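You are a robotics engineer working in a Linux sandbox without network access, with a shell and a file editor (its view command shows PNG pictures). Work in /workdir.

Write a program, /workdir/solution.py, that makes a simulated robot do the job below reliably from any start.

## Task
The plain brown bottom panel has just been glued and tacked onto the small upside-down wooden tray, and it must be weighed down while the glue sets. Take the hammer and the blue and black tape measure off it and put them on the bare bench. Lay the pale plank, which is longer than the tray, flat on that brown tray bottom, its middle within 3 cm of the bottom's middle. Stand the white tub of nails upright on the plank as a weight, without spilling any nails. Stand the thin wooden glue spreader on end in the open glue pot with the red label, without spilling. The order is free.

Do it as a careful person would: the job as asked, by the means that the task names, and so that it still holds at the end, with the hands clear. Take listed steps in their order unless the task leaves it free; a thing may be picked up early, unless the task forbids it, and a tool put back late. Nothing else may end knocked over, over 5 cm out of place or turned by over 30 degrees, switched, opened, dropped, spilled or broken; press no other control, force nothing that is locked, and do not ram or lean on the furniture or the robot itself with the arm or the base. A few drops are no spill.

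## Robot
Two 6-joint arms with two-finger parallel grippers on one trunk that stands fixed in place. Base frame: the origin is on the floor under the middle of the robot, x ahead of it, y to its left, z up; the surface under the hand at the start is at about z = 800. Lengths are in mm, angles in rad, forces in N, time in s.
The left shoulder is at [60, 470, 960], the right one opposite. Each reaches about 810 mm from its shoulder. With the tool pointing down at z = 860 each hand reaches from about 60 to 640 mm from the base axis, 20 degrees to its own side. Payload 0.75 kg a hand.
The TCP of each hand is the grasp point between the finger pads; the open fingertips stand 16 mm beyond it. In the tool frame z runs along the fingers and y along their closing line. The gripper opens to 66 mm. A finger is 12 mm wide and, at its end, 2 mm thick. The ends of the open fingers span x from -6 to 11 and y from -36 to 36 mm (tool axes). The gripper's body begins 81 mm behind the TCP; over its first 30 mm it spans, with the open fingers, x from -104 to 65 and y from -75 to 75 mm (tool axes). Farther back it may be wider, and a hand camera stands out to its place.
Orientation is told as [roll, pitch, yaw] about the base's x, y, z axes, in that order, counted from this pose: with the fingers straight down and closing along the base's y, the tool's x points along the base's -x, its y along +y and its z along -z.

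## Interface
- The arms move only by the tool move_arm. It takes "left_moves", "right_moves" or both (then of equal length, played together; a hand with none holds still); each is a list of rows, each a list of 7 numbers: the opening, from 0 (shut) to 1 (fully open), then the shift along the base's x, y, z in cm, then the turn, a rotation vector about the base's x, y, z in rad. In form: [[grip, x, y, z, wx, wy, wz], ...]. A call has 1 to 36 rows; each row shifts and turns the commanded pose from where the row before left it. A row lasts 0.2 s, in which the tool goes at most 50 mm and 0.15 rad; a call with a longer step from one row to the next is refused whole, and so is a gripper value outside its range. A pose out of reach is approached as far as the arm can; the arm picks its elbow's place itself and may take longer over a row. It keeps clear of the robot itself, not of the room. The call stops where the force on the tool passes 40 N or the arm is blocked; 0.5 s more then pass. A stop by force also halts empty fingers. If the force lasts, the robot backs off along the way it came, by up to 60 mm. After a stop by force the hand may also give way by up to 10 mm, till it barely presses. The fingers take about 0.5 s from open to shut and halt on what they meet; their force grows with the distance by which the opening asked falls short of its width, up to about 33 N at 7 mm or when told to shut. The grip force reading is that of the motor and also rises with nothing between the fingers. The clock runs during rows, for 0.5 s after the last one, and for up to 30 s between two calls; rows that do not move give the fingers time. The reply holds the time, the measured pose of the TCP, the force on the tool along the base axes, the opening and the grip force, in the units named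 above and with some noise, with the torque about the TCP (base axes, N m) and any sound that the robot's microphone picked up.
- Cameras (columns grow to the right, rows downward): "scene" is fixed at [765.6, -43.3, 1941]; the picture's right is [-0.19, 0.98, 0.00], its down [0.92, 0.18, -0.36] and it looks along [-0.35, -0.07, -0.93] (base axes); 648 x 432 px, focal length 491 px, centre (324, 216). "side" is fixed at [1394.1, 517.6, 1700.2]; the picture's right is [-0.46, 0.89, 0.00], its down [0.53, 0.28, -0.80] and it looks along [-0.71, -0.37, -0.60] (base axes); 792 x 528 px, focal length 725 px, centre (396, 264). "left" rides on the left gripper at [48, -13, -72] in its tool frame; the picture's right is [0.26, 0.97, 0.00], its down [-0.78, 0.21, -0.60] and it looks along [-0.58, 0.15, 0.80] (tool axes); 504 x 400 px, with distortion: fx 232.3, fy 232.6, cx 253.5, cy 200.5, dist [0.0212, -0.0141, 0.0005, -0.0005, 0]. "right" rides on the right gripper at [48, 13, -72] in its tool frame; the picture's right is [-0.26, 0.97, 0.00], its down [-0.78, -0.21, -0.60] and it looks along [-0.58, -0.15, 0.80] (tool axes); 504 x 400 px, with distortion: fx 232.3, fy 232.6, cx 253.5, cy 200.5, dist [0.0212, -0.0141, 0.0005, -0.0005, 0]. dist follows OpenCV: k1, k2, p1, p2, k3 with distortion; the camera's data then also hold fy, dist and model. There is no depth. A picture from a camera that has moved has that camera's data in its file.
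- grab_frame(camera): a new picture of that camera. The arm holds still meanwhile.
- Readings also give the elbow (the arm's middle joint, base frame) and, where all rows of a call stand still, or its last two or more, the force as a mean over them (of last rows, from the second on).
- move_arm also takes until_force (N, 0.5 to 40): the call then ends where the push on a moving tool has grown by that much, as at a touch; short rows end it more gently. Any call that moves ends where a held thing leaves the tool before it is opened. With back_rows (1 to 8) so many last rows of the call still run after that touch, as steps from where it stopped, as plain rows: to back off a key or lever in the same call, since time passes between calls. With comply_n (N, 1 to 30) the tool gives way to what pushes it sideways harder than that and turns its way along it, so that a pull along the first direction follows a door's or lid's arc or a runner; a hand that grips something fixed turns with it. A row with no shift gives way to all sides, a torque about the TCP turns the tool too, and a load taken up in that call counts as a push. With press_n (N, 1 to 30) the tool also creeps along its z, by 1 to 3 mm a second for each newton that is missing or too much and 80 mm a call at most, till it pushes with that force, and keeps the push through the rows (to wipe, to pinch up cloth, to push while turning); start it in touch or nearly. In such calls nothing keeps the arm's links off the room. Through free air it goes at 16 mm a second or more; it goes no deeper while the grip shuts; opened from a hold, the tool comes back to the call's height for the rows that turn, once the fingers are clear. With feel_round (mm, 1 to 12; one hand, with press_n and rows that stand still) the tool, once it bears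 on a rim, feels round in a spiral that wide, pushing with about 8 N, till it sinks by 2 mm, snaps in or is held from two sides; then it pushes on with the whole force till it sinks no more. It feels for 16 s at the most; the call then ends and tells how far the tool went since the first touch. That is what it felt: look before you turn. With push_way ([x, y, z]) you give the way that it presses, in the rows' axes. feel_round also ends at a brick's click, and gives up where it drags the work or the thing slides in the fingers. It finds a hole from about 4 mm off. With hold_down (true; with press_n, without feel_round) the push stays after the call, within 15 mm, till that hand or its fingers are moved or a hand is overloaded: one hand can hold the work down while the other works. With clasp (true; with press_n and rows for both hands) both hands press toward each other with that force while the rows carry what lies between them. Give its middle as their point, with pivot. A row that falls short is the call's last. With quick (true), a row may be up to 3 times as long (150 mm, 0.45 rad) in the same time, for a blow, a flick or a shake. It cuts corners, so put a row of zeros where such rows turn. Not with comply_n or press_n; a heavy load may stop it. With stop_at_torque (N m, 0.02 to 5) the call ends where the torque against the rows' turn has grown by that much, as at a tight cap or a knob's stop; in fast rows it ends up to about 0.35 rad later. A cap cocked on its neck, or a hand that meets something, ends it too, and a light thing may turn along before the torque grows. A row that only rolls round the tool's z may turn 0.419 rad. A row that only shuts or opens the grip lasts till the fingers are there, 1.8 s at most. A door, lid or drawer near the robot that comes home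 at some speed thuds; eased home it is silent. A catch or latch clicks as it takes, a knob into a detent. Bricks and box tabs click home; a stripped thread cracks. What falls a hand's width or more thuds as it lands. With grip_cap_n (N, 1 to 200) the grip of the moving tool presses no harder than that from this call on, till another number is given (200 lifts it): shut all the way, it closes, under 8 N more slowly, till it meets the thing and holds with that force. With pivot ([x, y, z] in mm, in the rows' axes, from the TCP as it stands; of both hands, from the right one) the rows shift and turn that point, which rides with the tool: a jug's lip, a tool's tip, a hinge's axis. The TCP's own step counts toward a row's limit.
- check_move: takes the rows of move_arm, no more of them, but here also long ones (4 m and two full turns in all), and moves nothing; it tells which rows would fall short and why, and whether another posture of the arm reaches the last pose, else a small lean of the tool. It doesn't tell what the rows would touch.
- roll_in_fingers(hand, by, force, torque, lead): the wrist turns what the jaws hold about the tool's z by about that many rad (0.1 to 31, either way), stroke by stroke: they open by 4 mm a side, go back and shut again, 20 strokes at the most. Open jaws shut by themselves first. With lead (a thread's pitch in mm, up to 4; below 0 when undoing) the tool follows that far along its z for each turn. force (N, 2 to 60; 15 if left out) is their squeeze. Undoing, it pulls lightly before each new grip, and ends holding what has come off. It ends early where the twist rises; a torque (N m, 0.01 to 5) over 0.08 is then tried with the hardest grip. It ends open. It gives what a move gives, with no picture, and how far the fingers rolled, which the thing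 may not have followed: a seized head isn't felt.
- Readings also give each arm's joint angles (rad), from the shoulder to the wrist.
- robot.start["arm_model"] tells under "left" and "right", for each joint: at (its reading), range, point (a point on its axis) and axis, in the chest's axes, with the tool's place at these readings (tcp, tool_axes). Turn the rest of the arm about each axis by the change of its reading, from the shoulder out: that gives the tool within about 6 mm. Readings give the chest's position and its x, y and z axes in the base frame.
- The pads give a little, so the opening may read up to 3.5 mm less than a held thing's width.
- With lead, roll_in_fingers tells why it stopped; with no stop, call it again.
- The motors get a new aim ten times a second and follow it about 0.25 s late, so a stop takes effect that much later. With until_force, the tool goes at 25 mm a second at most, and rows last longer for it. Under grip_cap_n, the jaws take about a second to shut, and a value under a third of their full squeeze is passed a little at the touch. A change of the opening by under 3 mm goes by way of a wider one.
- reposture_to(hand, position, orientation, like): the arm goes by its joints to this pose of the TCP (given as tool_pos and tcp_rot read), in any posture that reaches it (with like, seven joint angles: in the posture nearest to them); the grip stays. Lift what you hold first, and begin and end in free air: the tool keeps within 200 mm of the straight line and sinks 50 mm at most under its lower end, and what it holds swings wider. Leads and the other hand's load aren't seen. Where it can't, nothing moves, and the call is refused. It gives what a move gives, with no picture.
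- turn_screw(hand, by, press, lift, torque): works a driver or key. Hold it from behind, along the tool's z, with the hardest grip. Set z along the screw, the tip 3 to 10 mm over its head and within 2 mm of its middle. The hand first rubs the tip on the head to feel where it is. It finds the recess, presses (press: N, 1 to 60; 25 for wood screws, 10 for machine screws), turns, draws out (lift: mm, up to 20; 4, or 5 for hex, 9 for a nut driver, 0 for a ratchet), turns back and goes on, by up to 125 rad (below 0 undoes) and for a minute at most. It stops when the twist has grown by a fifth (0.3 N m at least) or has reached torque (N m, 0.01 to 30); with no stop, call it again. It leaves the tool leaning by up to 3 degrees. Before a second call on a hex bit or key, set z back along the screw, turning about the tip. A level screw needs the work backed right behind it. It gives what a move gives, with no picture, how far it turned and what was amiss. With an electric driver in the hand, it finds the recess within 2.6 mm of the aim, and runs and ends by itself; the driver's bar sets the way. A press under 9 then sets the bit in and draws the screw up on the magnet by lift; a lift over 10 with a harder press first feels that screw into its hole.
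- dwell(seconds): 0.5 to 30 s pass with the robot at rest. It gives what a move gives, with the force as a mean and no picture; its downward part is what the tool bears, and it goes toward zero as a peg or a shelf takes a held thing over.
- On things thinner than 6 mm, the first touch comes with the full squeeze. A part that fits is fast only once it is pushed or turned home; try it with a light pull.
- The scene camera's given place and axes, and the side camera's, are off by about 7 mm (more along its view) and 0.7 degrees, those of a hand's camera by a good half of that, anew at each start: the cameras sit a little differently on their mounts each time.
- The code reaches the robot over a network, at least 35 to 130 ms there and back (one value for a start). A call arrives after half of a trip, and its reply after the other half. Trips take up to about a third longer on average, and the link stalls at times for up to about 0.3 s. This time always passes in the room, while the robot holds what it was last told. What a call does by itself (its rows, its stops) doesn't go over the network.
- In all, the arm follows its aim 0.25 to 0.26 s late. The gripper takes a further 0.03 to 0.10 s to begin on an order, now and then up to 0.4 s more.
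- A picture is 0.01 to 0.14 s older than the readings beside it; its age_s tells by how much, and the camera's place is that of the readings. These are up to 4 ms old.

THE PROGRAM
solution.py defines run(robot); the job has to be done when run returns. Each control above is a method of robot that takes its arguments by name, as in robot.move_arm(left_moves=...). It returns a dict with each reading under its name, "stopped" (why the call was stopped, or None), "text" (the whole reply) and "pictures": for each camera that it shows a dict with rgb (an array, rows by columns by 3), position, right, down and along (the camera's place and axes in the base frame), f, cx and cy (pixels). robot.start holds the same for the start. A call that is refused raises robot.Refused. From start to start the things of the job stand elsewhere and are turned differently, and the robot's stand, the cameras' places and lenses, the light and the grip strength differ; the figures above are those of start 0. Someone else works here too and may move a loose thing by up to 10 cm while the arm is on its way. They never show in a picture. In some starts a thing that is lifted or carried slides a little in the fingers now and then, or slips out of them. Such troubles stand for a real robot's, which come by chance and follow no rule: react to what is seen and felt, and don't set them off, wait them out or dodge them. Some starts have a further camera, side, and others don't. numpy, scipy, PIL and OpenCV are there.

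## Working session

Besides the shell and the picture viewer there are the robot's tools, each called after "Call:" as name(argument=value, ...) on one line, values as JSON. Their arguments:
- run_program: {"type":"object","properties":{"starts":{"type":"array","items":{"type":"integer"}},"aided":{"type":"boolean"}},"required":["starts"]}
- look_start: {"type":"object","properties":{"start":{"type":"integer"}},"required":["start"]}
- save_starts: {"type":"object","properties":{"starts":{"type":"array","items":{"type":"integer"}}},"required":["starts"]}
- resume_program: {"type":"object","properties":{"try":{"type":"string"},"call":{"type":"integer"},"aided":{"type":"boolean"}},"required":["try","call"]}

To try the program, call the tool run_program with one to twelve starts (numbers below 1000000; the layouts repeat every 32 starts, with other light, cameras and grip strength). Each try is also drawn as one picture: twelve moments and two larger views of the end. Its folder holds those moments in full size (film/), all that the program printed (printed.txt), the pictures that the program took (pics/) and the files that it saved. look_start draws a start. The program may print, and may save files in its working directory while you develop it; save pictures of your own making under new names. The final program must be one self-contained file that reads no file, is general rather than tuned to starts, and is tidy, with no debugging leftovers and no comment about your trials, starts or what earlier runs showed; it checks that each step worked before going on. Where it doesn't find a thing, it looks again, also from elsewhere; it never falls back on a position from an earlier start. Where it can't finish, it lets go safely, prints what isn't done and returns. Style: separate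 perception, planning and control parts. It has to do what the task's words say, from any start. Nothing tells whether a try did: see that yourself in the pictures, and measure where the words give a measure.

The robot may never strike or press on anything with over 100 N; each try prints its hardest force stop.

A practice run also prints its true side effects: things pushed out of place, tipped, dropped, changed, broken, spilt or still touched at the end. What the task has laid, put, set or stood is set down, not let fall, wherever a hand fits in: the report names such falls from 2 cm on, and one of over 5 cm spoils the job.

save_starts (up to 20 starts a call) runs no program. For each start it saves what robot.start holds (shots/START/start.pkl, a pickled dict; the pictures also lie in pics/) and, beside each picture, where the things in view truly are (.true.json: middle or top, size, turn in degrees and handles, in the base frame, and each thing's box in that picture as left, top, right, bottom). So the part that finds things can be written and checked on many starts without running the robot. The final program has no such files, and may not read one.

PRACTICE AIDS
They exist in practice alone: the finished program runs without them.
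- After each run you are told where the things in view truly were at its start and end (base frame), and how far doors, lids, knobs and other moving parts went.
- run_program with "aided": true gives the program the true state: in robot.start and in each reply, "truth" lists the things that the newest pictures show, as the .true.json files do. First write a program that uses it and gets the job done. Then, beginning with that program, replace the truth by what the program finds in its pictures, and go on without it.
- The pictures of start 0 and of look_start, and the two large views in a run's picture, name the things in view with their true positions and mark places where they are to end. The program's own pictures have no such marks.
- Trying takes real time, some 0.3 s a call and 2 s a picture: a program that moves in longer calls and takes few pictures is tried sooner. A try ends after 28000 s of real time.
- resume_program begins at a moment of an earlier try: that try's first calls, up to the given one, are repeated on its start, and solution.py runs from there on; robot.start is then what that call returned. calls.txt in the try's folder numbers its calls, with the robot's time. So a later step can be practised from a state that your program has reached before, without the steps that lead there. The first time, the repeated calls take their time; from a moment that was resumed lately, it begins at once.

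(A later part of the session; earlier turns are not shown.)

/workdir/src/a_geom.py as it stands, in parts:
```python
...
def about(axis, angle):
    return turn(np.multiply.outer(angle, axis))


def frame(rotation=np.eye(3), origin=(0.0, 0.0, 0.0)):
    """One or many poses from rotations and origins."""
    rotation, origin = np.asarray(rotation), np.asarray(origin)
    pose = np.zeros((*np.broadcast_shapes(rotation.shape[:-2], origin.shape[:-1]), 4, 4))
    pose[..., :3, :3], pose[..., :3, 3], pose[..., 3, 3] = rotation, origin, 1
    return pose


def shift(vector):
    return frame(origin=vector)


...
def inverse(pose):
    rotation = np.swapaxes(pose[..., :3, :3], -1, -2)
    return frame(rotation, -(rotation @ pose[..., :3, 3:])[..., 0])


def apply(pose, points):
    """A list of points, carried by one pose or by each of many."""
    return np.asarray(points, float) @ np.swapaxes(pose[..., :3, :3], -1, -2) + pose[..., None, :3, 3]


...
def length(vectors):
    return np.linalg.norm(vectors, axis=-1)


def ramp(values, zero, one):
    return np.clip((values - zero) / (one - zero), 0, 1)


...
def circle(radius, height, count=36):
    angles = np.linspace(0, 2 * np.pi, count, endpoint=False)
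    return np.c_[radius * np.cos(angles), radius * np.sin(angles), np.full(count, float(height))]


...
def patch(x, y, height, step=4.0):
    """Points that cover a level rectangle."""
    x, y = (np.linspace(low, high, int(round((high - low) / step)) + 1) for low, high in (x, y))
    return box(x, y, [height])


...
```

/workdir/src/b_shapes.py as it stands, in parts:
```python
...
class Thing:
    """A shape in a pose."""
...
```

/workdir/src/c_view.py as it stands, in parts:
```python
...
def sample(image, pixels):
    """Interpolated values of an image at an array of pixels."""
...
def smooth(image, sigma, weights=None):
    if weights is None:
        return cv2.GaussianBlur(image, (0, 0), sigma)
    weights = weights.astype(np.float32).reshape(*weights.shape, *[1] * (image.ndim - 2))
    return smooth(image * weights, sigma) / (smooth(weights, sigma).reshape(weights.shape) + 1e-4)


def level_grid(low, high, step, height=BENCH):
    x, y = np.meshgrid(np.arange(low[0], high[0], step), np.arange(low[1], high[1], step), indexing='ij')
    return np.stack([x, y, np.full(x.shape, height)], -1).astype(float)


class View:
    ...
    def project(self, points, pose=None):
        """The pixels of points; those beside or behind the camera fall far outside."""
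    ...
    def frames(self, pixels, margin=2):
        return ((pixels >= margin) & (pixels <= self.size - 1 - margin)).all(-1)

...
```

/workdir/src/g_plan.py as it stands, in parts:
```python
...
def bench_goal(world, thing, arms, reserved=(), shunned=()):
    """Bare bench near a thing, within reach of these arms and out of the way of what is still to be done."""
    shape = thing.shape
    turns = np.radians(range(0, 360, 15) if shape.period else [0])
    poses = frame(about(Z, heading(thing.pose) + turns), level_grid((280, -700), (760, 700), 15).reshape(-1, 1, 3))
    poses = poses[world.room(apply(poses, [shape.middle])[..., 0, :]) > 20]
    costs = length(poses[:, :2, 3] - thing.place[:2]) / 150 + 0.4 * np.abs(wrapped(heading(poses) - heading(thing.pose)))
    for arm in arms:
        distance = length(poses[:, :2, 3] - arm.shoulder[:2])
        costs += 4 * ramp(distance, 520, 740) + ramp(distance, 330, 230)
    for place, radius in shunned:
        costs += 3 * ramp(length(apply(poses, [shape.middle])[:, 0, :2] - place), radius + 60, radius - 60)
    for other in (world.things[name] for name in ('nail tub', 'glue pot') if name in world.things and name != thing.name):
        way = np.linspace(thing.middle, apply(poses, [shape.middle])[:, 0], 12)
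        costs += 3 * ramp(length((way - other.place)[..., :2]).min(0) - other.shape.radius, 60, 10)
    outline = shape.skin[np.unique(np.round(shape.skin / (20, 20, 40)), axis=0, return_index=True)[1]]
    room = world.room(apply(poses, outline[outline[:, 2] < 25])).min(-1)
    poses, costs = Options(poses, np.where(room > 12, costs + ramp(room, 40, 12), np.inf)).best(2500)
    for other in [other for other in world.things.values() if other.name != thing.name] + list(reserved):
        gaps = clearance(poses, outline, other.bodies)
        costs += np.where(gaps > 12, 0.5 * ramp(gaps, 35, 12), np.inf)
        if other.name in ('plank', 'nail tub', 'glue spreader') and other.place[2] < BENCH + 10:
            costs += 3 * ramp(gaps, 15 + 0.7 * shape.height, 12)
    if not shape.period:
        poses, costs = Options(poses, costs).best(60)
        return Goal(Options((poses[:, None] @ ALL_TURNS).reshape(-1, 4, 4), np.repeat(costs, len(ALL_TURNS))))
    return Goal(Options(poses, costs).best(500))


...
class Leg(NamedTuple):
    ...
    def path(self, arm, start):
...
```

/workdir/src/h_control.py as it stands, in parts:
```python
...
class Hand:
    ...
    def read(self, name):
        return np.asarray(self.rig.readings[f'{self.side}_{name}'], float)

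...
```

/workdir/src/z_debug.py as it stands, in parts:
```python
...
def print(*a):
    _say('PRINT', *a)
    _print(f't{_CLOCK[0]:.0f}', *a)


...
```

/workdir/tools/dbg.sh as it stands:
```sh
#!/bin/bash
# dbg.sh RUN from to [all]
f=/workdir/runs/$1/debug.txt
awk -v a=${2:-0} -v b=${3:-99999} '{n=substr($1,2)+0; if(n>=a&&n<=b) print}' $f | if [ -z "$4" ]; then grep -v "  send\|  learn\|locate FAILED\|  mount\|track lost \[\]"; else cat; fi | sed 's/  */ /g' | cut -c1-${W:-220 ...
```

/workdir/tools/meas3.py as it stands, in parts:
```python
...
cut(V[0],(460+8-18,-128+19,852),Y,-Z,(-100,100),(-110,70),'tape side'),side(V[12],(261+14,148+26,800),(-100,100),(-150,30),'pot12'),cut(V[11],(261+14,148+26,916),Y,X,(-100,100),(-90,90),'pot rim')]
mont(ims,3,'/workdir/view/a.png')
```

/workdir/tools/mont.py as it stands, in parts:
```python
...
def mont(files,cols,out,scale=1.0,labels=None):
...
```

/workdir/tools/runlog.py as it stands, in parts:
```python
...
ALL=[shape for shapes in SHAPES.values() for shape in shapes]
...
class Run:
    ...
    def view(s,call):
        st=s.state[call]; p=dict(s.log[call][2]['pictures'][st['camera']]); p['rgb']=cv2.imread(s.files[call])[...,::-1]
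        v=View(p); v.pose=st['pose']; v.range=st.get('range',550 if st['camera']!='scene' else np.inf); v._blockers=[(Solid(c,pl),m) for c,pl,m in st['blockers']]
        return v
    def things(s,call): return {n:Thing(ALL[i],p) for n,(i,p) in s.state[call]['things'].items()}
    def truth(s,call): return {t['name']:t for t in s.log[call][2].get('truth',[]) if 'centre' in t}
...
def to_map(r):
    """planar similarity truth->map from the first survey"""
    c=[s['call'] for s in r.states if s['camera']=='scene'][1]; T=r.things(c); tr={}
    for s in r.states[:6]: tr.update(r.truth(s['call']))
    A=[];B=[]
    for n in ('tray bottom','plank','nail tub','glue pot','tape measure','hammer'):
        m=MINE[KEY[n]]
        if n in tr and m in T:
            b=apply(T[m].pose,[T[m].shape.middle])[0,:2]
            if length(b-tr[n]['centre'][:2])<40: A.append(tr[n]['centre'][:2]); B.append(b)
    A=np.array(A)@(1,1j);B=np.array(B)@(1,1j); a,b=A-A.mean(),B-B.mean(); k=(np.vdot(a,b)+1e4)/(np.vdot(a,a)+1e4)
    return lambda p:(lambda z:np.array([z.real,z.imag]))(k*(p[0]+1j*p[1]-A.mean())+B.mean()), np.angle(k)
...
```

```bash
cd /workdir && grep -h "track lost\|find" runs/015_start77/debug.txt | awk '{n=substr($1,2)+0; if(n<=80) print}' | grep -o "^\[[0-9]* \|hammer \[[^]]*\] [-0-9]*" | paste - - ; W=200 tools/dbg.sh 015_start65 105 185 | grep -v "track lost"; cd tools; python3 - <<'EOF'
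from runlog import *
r=Run('015_start77'); print([(s['call'],s['things']['hammer'][0]) for s in r.states if 'hammer' in s['things'] and s['call']<85])
# lift lag
import re
for f in sorted(glob.glob('/workdir/runs/015*/debug.txt')):
    L=open(f).read().split('\n'); out=''
    for i,l in enumerate(L):
        if 'TAKEN' in l:
            P=lambda l:np.array(re.search(r'-> \[([^\]]*)\]',l).group(1).split(),float)
            a=P(L[i-1]); side=1 if 'send l' in L[i-1] else -1; tot=0
            for m in L[i+1:i+4]:
                if 'send' not in m: break
                tot+=float(re.search(r'\[ *[-\d.]+ +[-\d.]+ +([-\d.]+)',m.split('send')[1]).group(1)); b=P(m)
            out+=f" | {l.split('TAKEN ')[1][:2]} r{length(a[:2]-(60,470*side)):.0f} lag{tot-(b[2]-a[2]):.0f}"
    print(out)
EOF
```

```text
[7 	[7 
hammer [ 582. -211.  864.] -90	[19 
hammer [ 577. -212.  864.] -89	[23 
hammer [ 577. -212.  864.] -89	[27 
hammer [ 577. -212.  864.] -89	[36 
hammer [ 577. -212.  864.] -89	[47 
hammer [ 577. -212.  864.] -89	[63 
hammer [ 577. -212.  864.] -89	[66 
hammer [ 582. -211.  864.] -90	[69 
hammer [ 579. -210.  864.] -89	[73 
hammer [ 595. -211.  864.] -89	[78 
hammer [ 597. -211.  864.] -90	
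[106 t207] PLAN plank plank_goal ('left', 9.0, 'tips', array([0., 0., 5.]), 'z', array([-3.4, -0. , -9.4]), 'direct', False)
[122 t251] TAKEN plank open 53.4 grip 30.9
[125 t254] HELD plank [319. -19. 831.] 89 tilt 0.2 TRUE [320.0, -15.0, 831.0] yaw 90.0 tilt 1 z [819.0, 843.0] open 53.4
[131 t264] HELD plank [463. 95. 838.] 74 tilt 0.8 TRUE [463.0, 102.0, 839.0] yaw 75.0 tilt 1 z [826.0, 852.0] open 53.4
[141 t273] LOWERED [ 0.2 -0.8 -0.3 -0.1 -0. 0.3] plank [460. 94. 810.] 75
[149 t287] PLAN plank plank_goal ('right', 6.8, 'tips', array([-45. , 0. , 11.3]), 'z', array([ 4.7, -1.8, -8.7]), 'direct', True)
[164 t332] TAKEN plank open 55.2 grip 31.2
[168 t337] HELD plank [461. 96. 837.] 76 tilt 0.5 TRUE [463.0, 103.0, 834.0] yaw 75.0 tilt 5 z [810.0, 858.0] open 55.2
[168 t337] SLID plank [465. 110. 831.] 75 tilt 4.0
[172 t344] HELD plank [585. -51. 904.] 83 tilt 1.8 TRUE [589.0, -59.0, 898.0] yaw 80.0 tilt 16 z [848.0, 948.0] open 53.7
[173 t344] SLID plank [587. -50. 891.] 79 tilt 12.6
[176 t350] HELD plank [583. -50. 885.] 96 tilt 0.2 TRUE [588.0, -58.0, 887.0] yaw 96.0 tilt 9 z [872.0, 903.0] open 53.7
[185 t360] LOWERED [ 3.4 1.1 1.9 0.9 -0.3 -0.7] plank [586. -47. 865.] 95
[(10, 5), (12, 5), (15, 5), (17, 5), (22, 5), (23, 5), (26, 5), (27, 5), (35, 5), (36, 5), (41, 5), (46, 5), (47, 5), (63, 5), (66, 5), (68, 5), (69, 5), (72, 5), (73, 5), (78, 4), (81, 4), (82, 4), (84, 4)]
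 | ta r504 lag24 | ha r603 lag34 | pl r463 lag20 | na r561 lag29 | na r481 lag25 | gl r517 lag25
 | ta r566 lag35 | ha r671 lag34 | pl r440 lag23 | pl r372 lag16 | pl r603 lag32 | na r553 lag25 | gl r320 lag13
 | ta r590 lag31 | ha r687 lag42 | pl r547 lag26 | pl r639 lag31 | na r618 lag29 | na r570 lag29 | gl r331 lag12
 | ta r539 lag26 | ha r644 lag40 | pl r507 lag21 | na r446 lag23 | gl r316 lag10
 | ta r494 lag29 | ha r592 lag34 | pl r397 lag17 | na r533 lag32 | na r556 lag28 | gl r262 lag12
 | ta r505 lag28 | ha r609 lag33 | pl r333 lag15 | pl r532 lag24 | na r536 lag21 | na r568 lag29 | gl r371 lag16
 | ta r549 lag27 | ha r648 lag35 | pl r430 lag18 | na r502 lag24 | gl r386 lag17
 | ta r514 lag27 | ha r613 lag37 | pl r402 lag17 | na r459 lag23 | na r484 lag27 | gl r313 lag11
 | ta r520 lag19 | ha r616 lag36 | pl r431 lag16 | na r631 lag32 | na r434 lag22 | gl r461 lag21
 | ta r507 lag27 | ha r609 lag32 | pl r410 lag18 | pl r415 lag16 | na r560 lag30 | na r462 lag25 | gl r275 lag8
```

```bash
cd /workdir/tools && cat > swing0.py <<'EOF'
from runlog import *
ims=[]
def strip(view,mount,pose,pts): return sample(smooth(view.tones,0.8),view.project(apply(pose,pts),mount))
for name in [os.path.basename(x) for p in sys.argv[1:] for x in sorted(glob.glob('/workdir/runs/'+p+'*'))]:
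    r=Run(name); S=[s for s in r.states if s.get('load') and ALL[s['load'][0]] is SPREADER]
    if len(S)<2: continue
    ho=[s for s in S if s['things']['glue spreader'][1][2,3]>1000]
    if not ho: continue
    b=ho[0]; a=[s for s in S if s['call']<b['call']][-1]
    va,vb=r.view(a['call']),r.view(b['call']); L=a['load'][1]; m=a['mount']
    pads=shift(FINGERTIPS-6*Z); sw=np.radians(np.arange(-24,25,2))
    pts=patch((20,98),(-3,3),8,1.5)
    A=strip(va,m,L,pts); B=strip(vb,m,pads@frame(about(Y,sw))@inverse(pads)@L,pts)
    f=lambda T:(lambda u:u/np.sqrt((u**2).sum(-1,keepdims=True)+1e-6))(T[...,2]-T[...,2].mean(-1,keepdims=True))
    ncc=(f(A)*f(B)).sum(-1)
    print(name[4:],'az',round(L[0,0],1),'best',round(np.degrees(sw[ncc.argmax()])),(ncc[6:19]*100).astype(int), 'rest',int(100*max(ncc[:6].max(),ncc[19:].max())))
    c=va.project(apply(L,[[60,0,8]]),m)[0].astype(int)
    for v in (va,vb):
        im=np.pad(v.rgb[...,::-1],((80,80),(80,80),(0,0))).copy()
        ims.append(cv2.resize(im[c[1]+20:c[1]+130,c[0]+40:c[0]+120],None,fx=2,fy=2,interpolation=cv2.INTER_CUBIC))
mont(ims,8,'/workdir/view/a.png')
EOF
python3 swing0.py 014_ 015_
```

```text
start33 az -0.9 best 0 [ -6  21  39  56  64  70  98  68 -54 -52   2   6   3] rest 14
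start37 az -0.9 best -16 [ 35  21  15  17  28  33  60  38 -11 -57 -25   9  12] rest 68
start47 az -0.9 best 4 [ 42  64  81  84  62  47  49  81  93  48 -47  13  29] rest 35
start57 az -1.0 best 0 [ 64  62  54  44  41  44  69  52  11 -31 -61 -23   2] rest 61
start58 az -1.0 best 0 [-11 -13   3  30  59  84  99  92  79  67  57  43  38] rest 72
start65 az -0.9 best 0 [ 70  68  42  21  29  65  85  51  -4 -27   2   7  -1] rest 56
start68 az -1.0 best 0 [ 39   2  -6  16  62  86  99  85  13 -30 -13  16  23] rest 67
start71 az -1.0 best 0 [  5 -15 -19   8  47  76  96  80  56  35   0 -12  -4] rest 54
start72 az -0.9 best 0 [ 70  53  49  50  62  85  99  83  53  -2 -26 -10   2] rest 84
start75 az -0.9 best -12 [90 76 55 47 47 47 56 73 58 26  9  8 21] rest 89
start76 az -0.9 best 0 [ 80  72  62  55  60  83  99  80  41 -38 -26   2   0] rest 82
start77 az -0.9 best 0 [ 3 39 60 76 83 81 94 58 26 30 40 35 39] rest 47
start78 az -1.0 best 0 [ 41  23   9  20  50  80  99  85  61  29 -28 -30   0] rest 78
```

View /workdir/view/a.png

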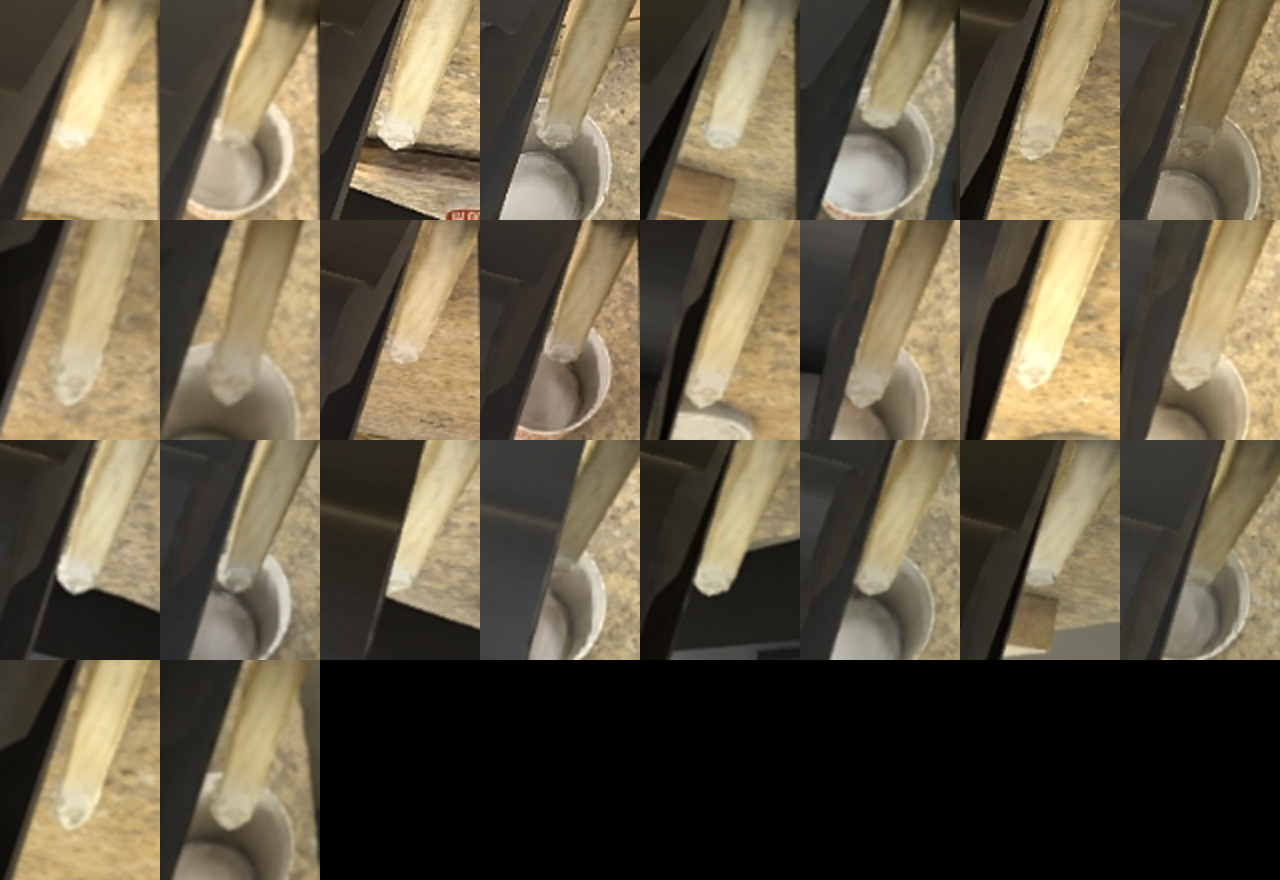

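```bash
cd /workdir/tools && cat > swing1.py <<'EOF'
from runlog import *
from scipy.ndimage import gaussian_filter
ims=[]
G=level_grid((-100,-4.5),(100,4.6),0.33,8)[::4]
def grain(view,mount,poses):
    pix=view.project(apply(poses,G.reshape(-1,3)),mount)
    T=sample(smooth(view.tones[...,0],0.7),pix).reshape(*pix.shape[:-2],*G.shape[:2])
    pre=(0,)*(T.ndim-2)
    T=gaussian_filter(T,(*pre,2,0)); T=T-gaussian_filter(T,(*pre,0,5))
    return np.tanh(T/0.03)
for name in [os.path.basename(x) for p in sys.argv[1:] for x in sorted(glob.glob('/workdir/runs/'+p+'*'))]:
    r=Run(name); S=[s for s in r.states if s.get('load') and ALL[s['load'][0]] is SPREADER]
    ho=[s for s in S if s['things']['glue spreader'][1][2,3]>1000]
    if not ho: continue
    b=ho[0]; a=[s for s in S if s['call']<b['call']][-1]
    va,vb=r.view(a['call']),r.view(b['call']); L=a['load'][1]; m=a['mount']
    pads=shift(FINGERTIPS-6*Z); sw=np.radians(np.arange(-24,25,2))
    P=apply(L,G[:,14]); use=(length(P-m[:3,3])<115)&(length(P-FINGERTIPS)>12)&va.frames(va.project(P,m),8)
    A=grain(va,m,L)[use]; B=grain(vb,m,pads@frame(about(Y,sw))@inverse(pads)@L)[:,use]
    f=lambda T:T/np.sqrt((T**2).sum((-1,-2),keepdims=True))
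    ncc=(f(A)*f(B)).sum((-1,-2))
    print(name[4:],use.sum(),'best',round(np.degrees(sw[ncc.argmax()])),(ncc[6:19]*100).astype(int), 'rest',int(100*max(ncc[:6].max(),ncc[19:].max())))
    for v in (va,vb): ims.append(v.rgb[:200,220:380,::-1])
mont(ims,8,'/workdir/view/a.png')
EOF
python3 swing1.py 014_ 015_
```

```text
start33 44 best -2 [27 38 49 59 65 69 68 64 59 50 39 28 25] rest 29
start37 44 best 0 [52 61 69 77 84 91 94 94 90 83 75 64 54] rest 45
start47 43 best 10 [10 12 15 19 24 30 37 44 51 57 62 62 58] rest 61
start57 50 best 0 [41 53 64 74 83 90 93 92 86 75 60 45 33] rest 28
start58 45 best 0 [73 77 80 83 85 87 87 86 84 81 78 74 70] rest 69
start65 37 best 4 [ 9 20 34 48 62 74 79 82 82 69 52 38 32] rest 38
start68 39 best 0 [40 51 61 70 78 85 88 87 82 73 62 50 35] rest 27
start71 43 best 0 [39 50 61 70 76 80 80 77 71 62 52 39 29] rest 28
start72 42 best 0 [38 50 61 71 81 90 95 94 88 78 64 48 33] rest 27
start75 47 best 2 [-10   3  19  38  56  72  85  90  80  62  40  19  11] rest 8
start76 42 best 0 [45 57 68 78 87 95 98 95 88 77 63 49 37] rest 32
start77 46 best 0 [16 28 42 56 68 76 82 81 71 56 37 26 22] rest 19
start78 44 best 0 [66 72 76 80 83 85 85 83 78 73 66 60 53] rest 61
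```

View /workdir/view/a.png

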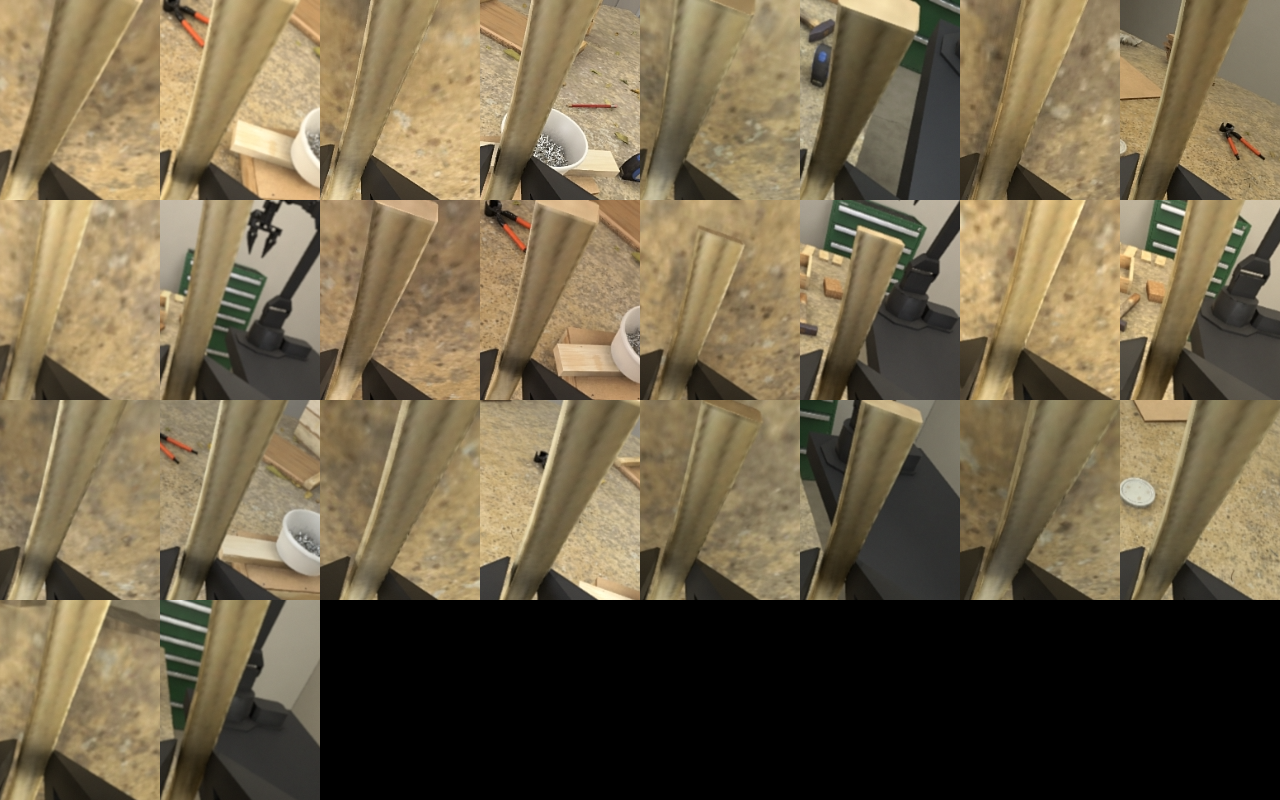

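```bash
cd /workdir/tools && cat > inpot0.py <<'EOF'
from runlog import *
ims=[]
def leaning(before,after,pot):
    change=smooth(after.tones-before.tones,0.7); change=length((change-cv2.medianBlur(change,5)*0-np.median(change,(0,1)))/(0.12,0.04,0.07))
    az,lean=np.meshgrid(np.radians(range(0,360,4)),np.arange(0.1,0.52,0.04)); az,lean=az.ravel(),lean.ravel()
    best=None
    for r0 in (22,26,30):
        poses=frame(about(Z,az),pot.place)@shift((r0,0,POT.height))@frame(about(Y,np.pi/2+lean))
        pts=np.c_[np.arange(-80,21,4.),np.zeros(26),np.zeros(26)]
        pix=after.project(apply(poses,pts)); d=pix[:,-1]-pix[:,0]; n=d[:,::-1]*(1,-1)/(length(d)[:,None]+1e-6)
        f=lambda p:ramp(sample(change.astype(np.float32),p),0.3,0.9)
        sc=(f(pix)-(f(pix+8*n[:,None])+f(pix-8*n[:,None]))/2).mean(1)+0.002*length(d); k=sc.argmax()
        if best is None or sc[k]>best[0]: best=(sc[k],np.degrees(az[k]),np.degrees(lean[k]),pix[k])
    return best,change
for name in [os.path.basename(x) for p in sys.argv[1:] for x in sorted(glob.glob('/workdir/runs/'+p+'*'))]:
    r=Run(name); C=[s['call'] for s in r.states]; sc=[s['call'] for s in r.states if s['camera']=='scene' and s['call']-1 not in C]
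    aft=next((c for c in sc if not r.things(c).get('glue spreader',Thing(SPREADER,np.eye(4))).level),None)
    if aft is None: continue
    i=sc.index(aft); pot=r.things(aft)['glue pot']; va,vb=r.view(sc[i-1]),r.view(aft)
    b,ch=leaning(va,vb,pot); nb,_=leaning(r.view(sc[i-2]),va,pot)
    t=r.truth(aft).get('glue spreader'); p=r.truth(aft).get('glue pot')
    print(name[4:],f'score {b[0]:.2f} az {b[1]:.0f} lean {b[2]:.0f} | none {nb[0]:.2f} | true az',t and p and round(np.degrees(np.arctan2(*(np.array(t['centre'])-p['centre'])[1::-1]))%360),t and t['centre'][2])
    c=vb.project(pot.place+116*Z).astype(int)+60; cut=lambda im:cv2.resize(np.pad(im,((60,60),(60,60),(0,0)))[c[1]-50:c[1]+50,c[0]-50:c[0]+50],None,fx=2,fy=2,interpolation=cv2.INTER_CUBIC)
    D=np.dstack([np.clip(ch*160,0,255).astype(np.uint8)]*3)
    for q in b[3][::4].round().astype(int): cv2.circle(D,tuple(q),0,(0,0,255))
    ims+=[cut(vb.rgb[...,::-1]),cut(D)]
mont(ims,8,'/workdir/view/a.png',0.85)
EOF
python3 inpot0.py 014_ 015_
```

```text
start33 score 0.90 az 324 lean 8 | none 0.07 | true az None 898.0
start37 score 1.02 az 280 lean 8 | none 0.08 | true az None 906.0
start47 score 0.86 az 100 lean 29 | none 0.30 | true az None 897.0
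start57 score 0.92 az 56 lean 22 | none 0.19 | true az None 898.0
start58 score 0.82 az 312 lean 26 | none 0.07 | true az None 897.0
start65 score 0.92 az 68 lean 22 | none 0.11 | true az None 898.0
start68 score 0.29 az 36 lean 29 | none 0.09 | true az None 804.0
start71 score 0.98 az 8 lean 15 | none 0.13 | true az None 898.0
start72 score 0.96 az 12 lean 22 | none 0.22 | true az None 905.0
start75 score 0.82 az 196 lean 29 | none 0.14 | true az None 897.0
start76 score 0.90 az 264 lean 26 | none 0.17 | true az None 898.0
start77 score 0.81 az 44 lean 15 | none 0.07 | true az None 905.0
start78 score 1.00 az 312 lean 26 | none 0.17 | true az None 898.0
```

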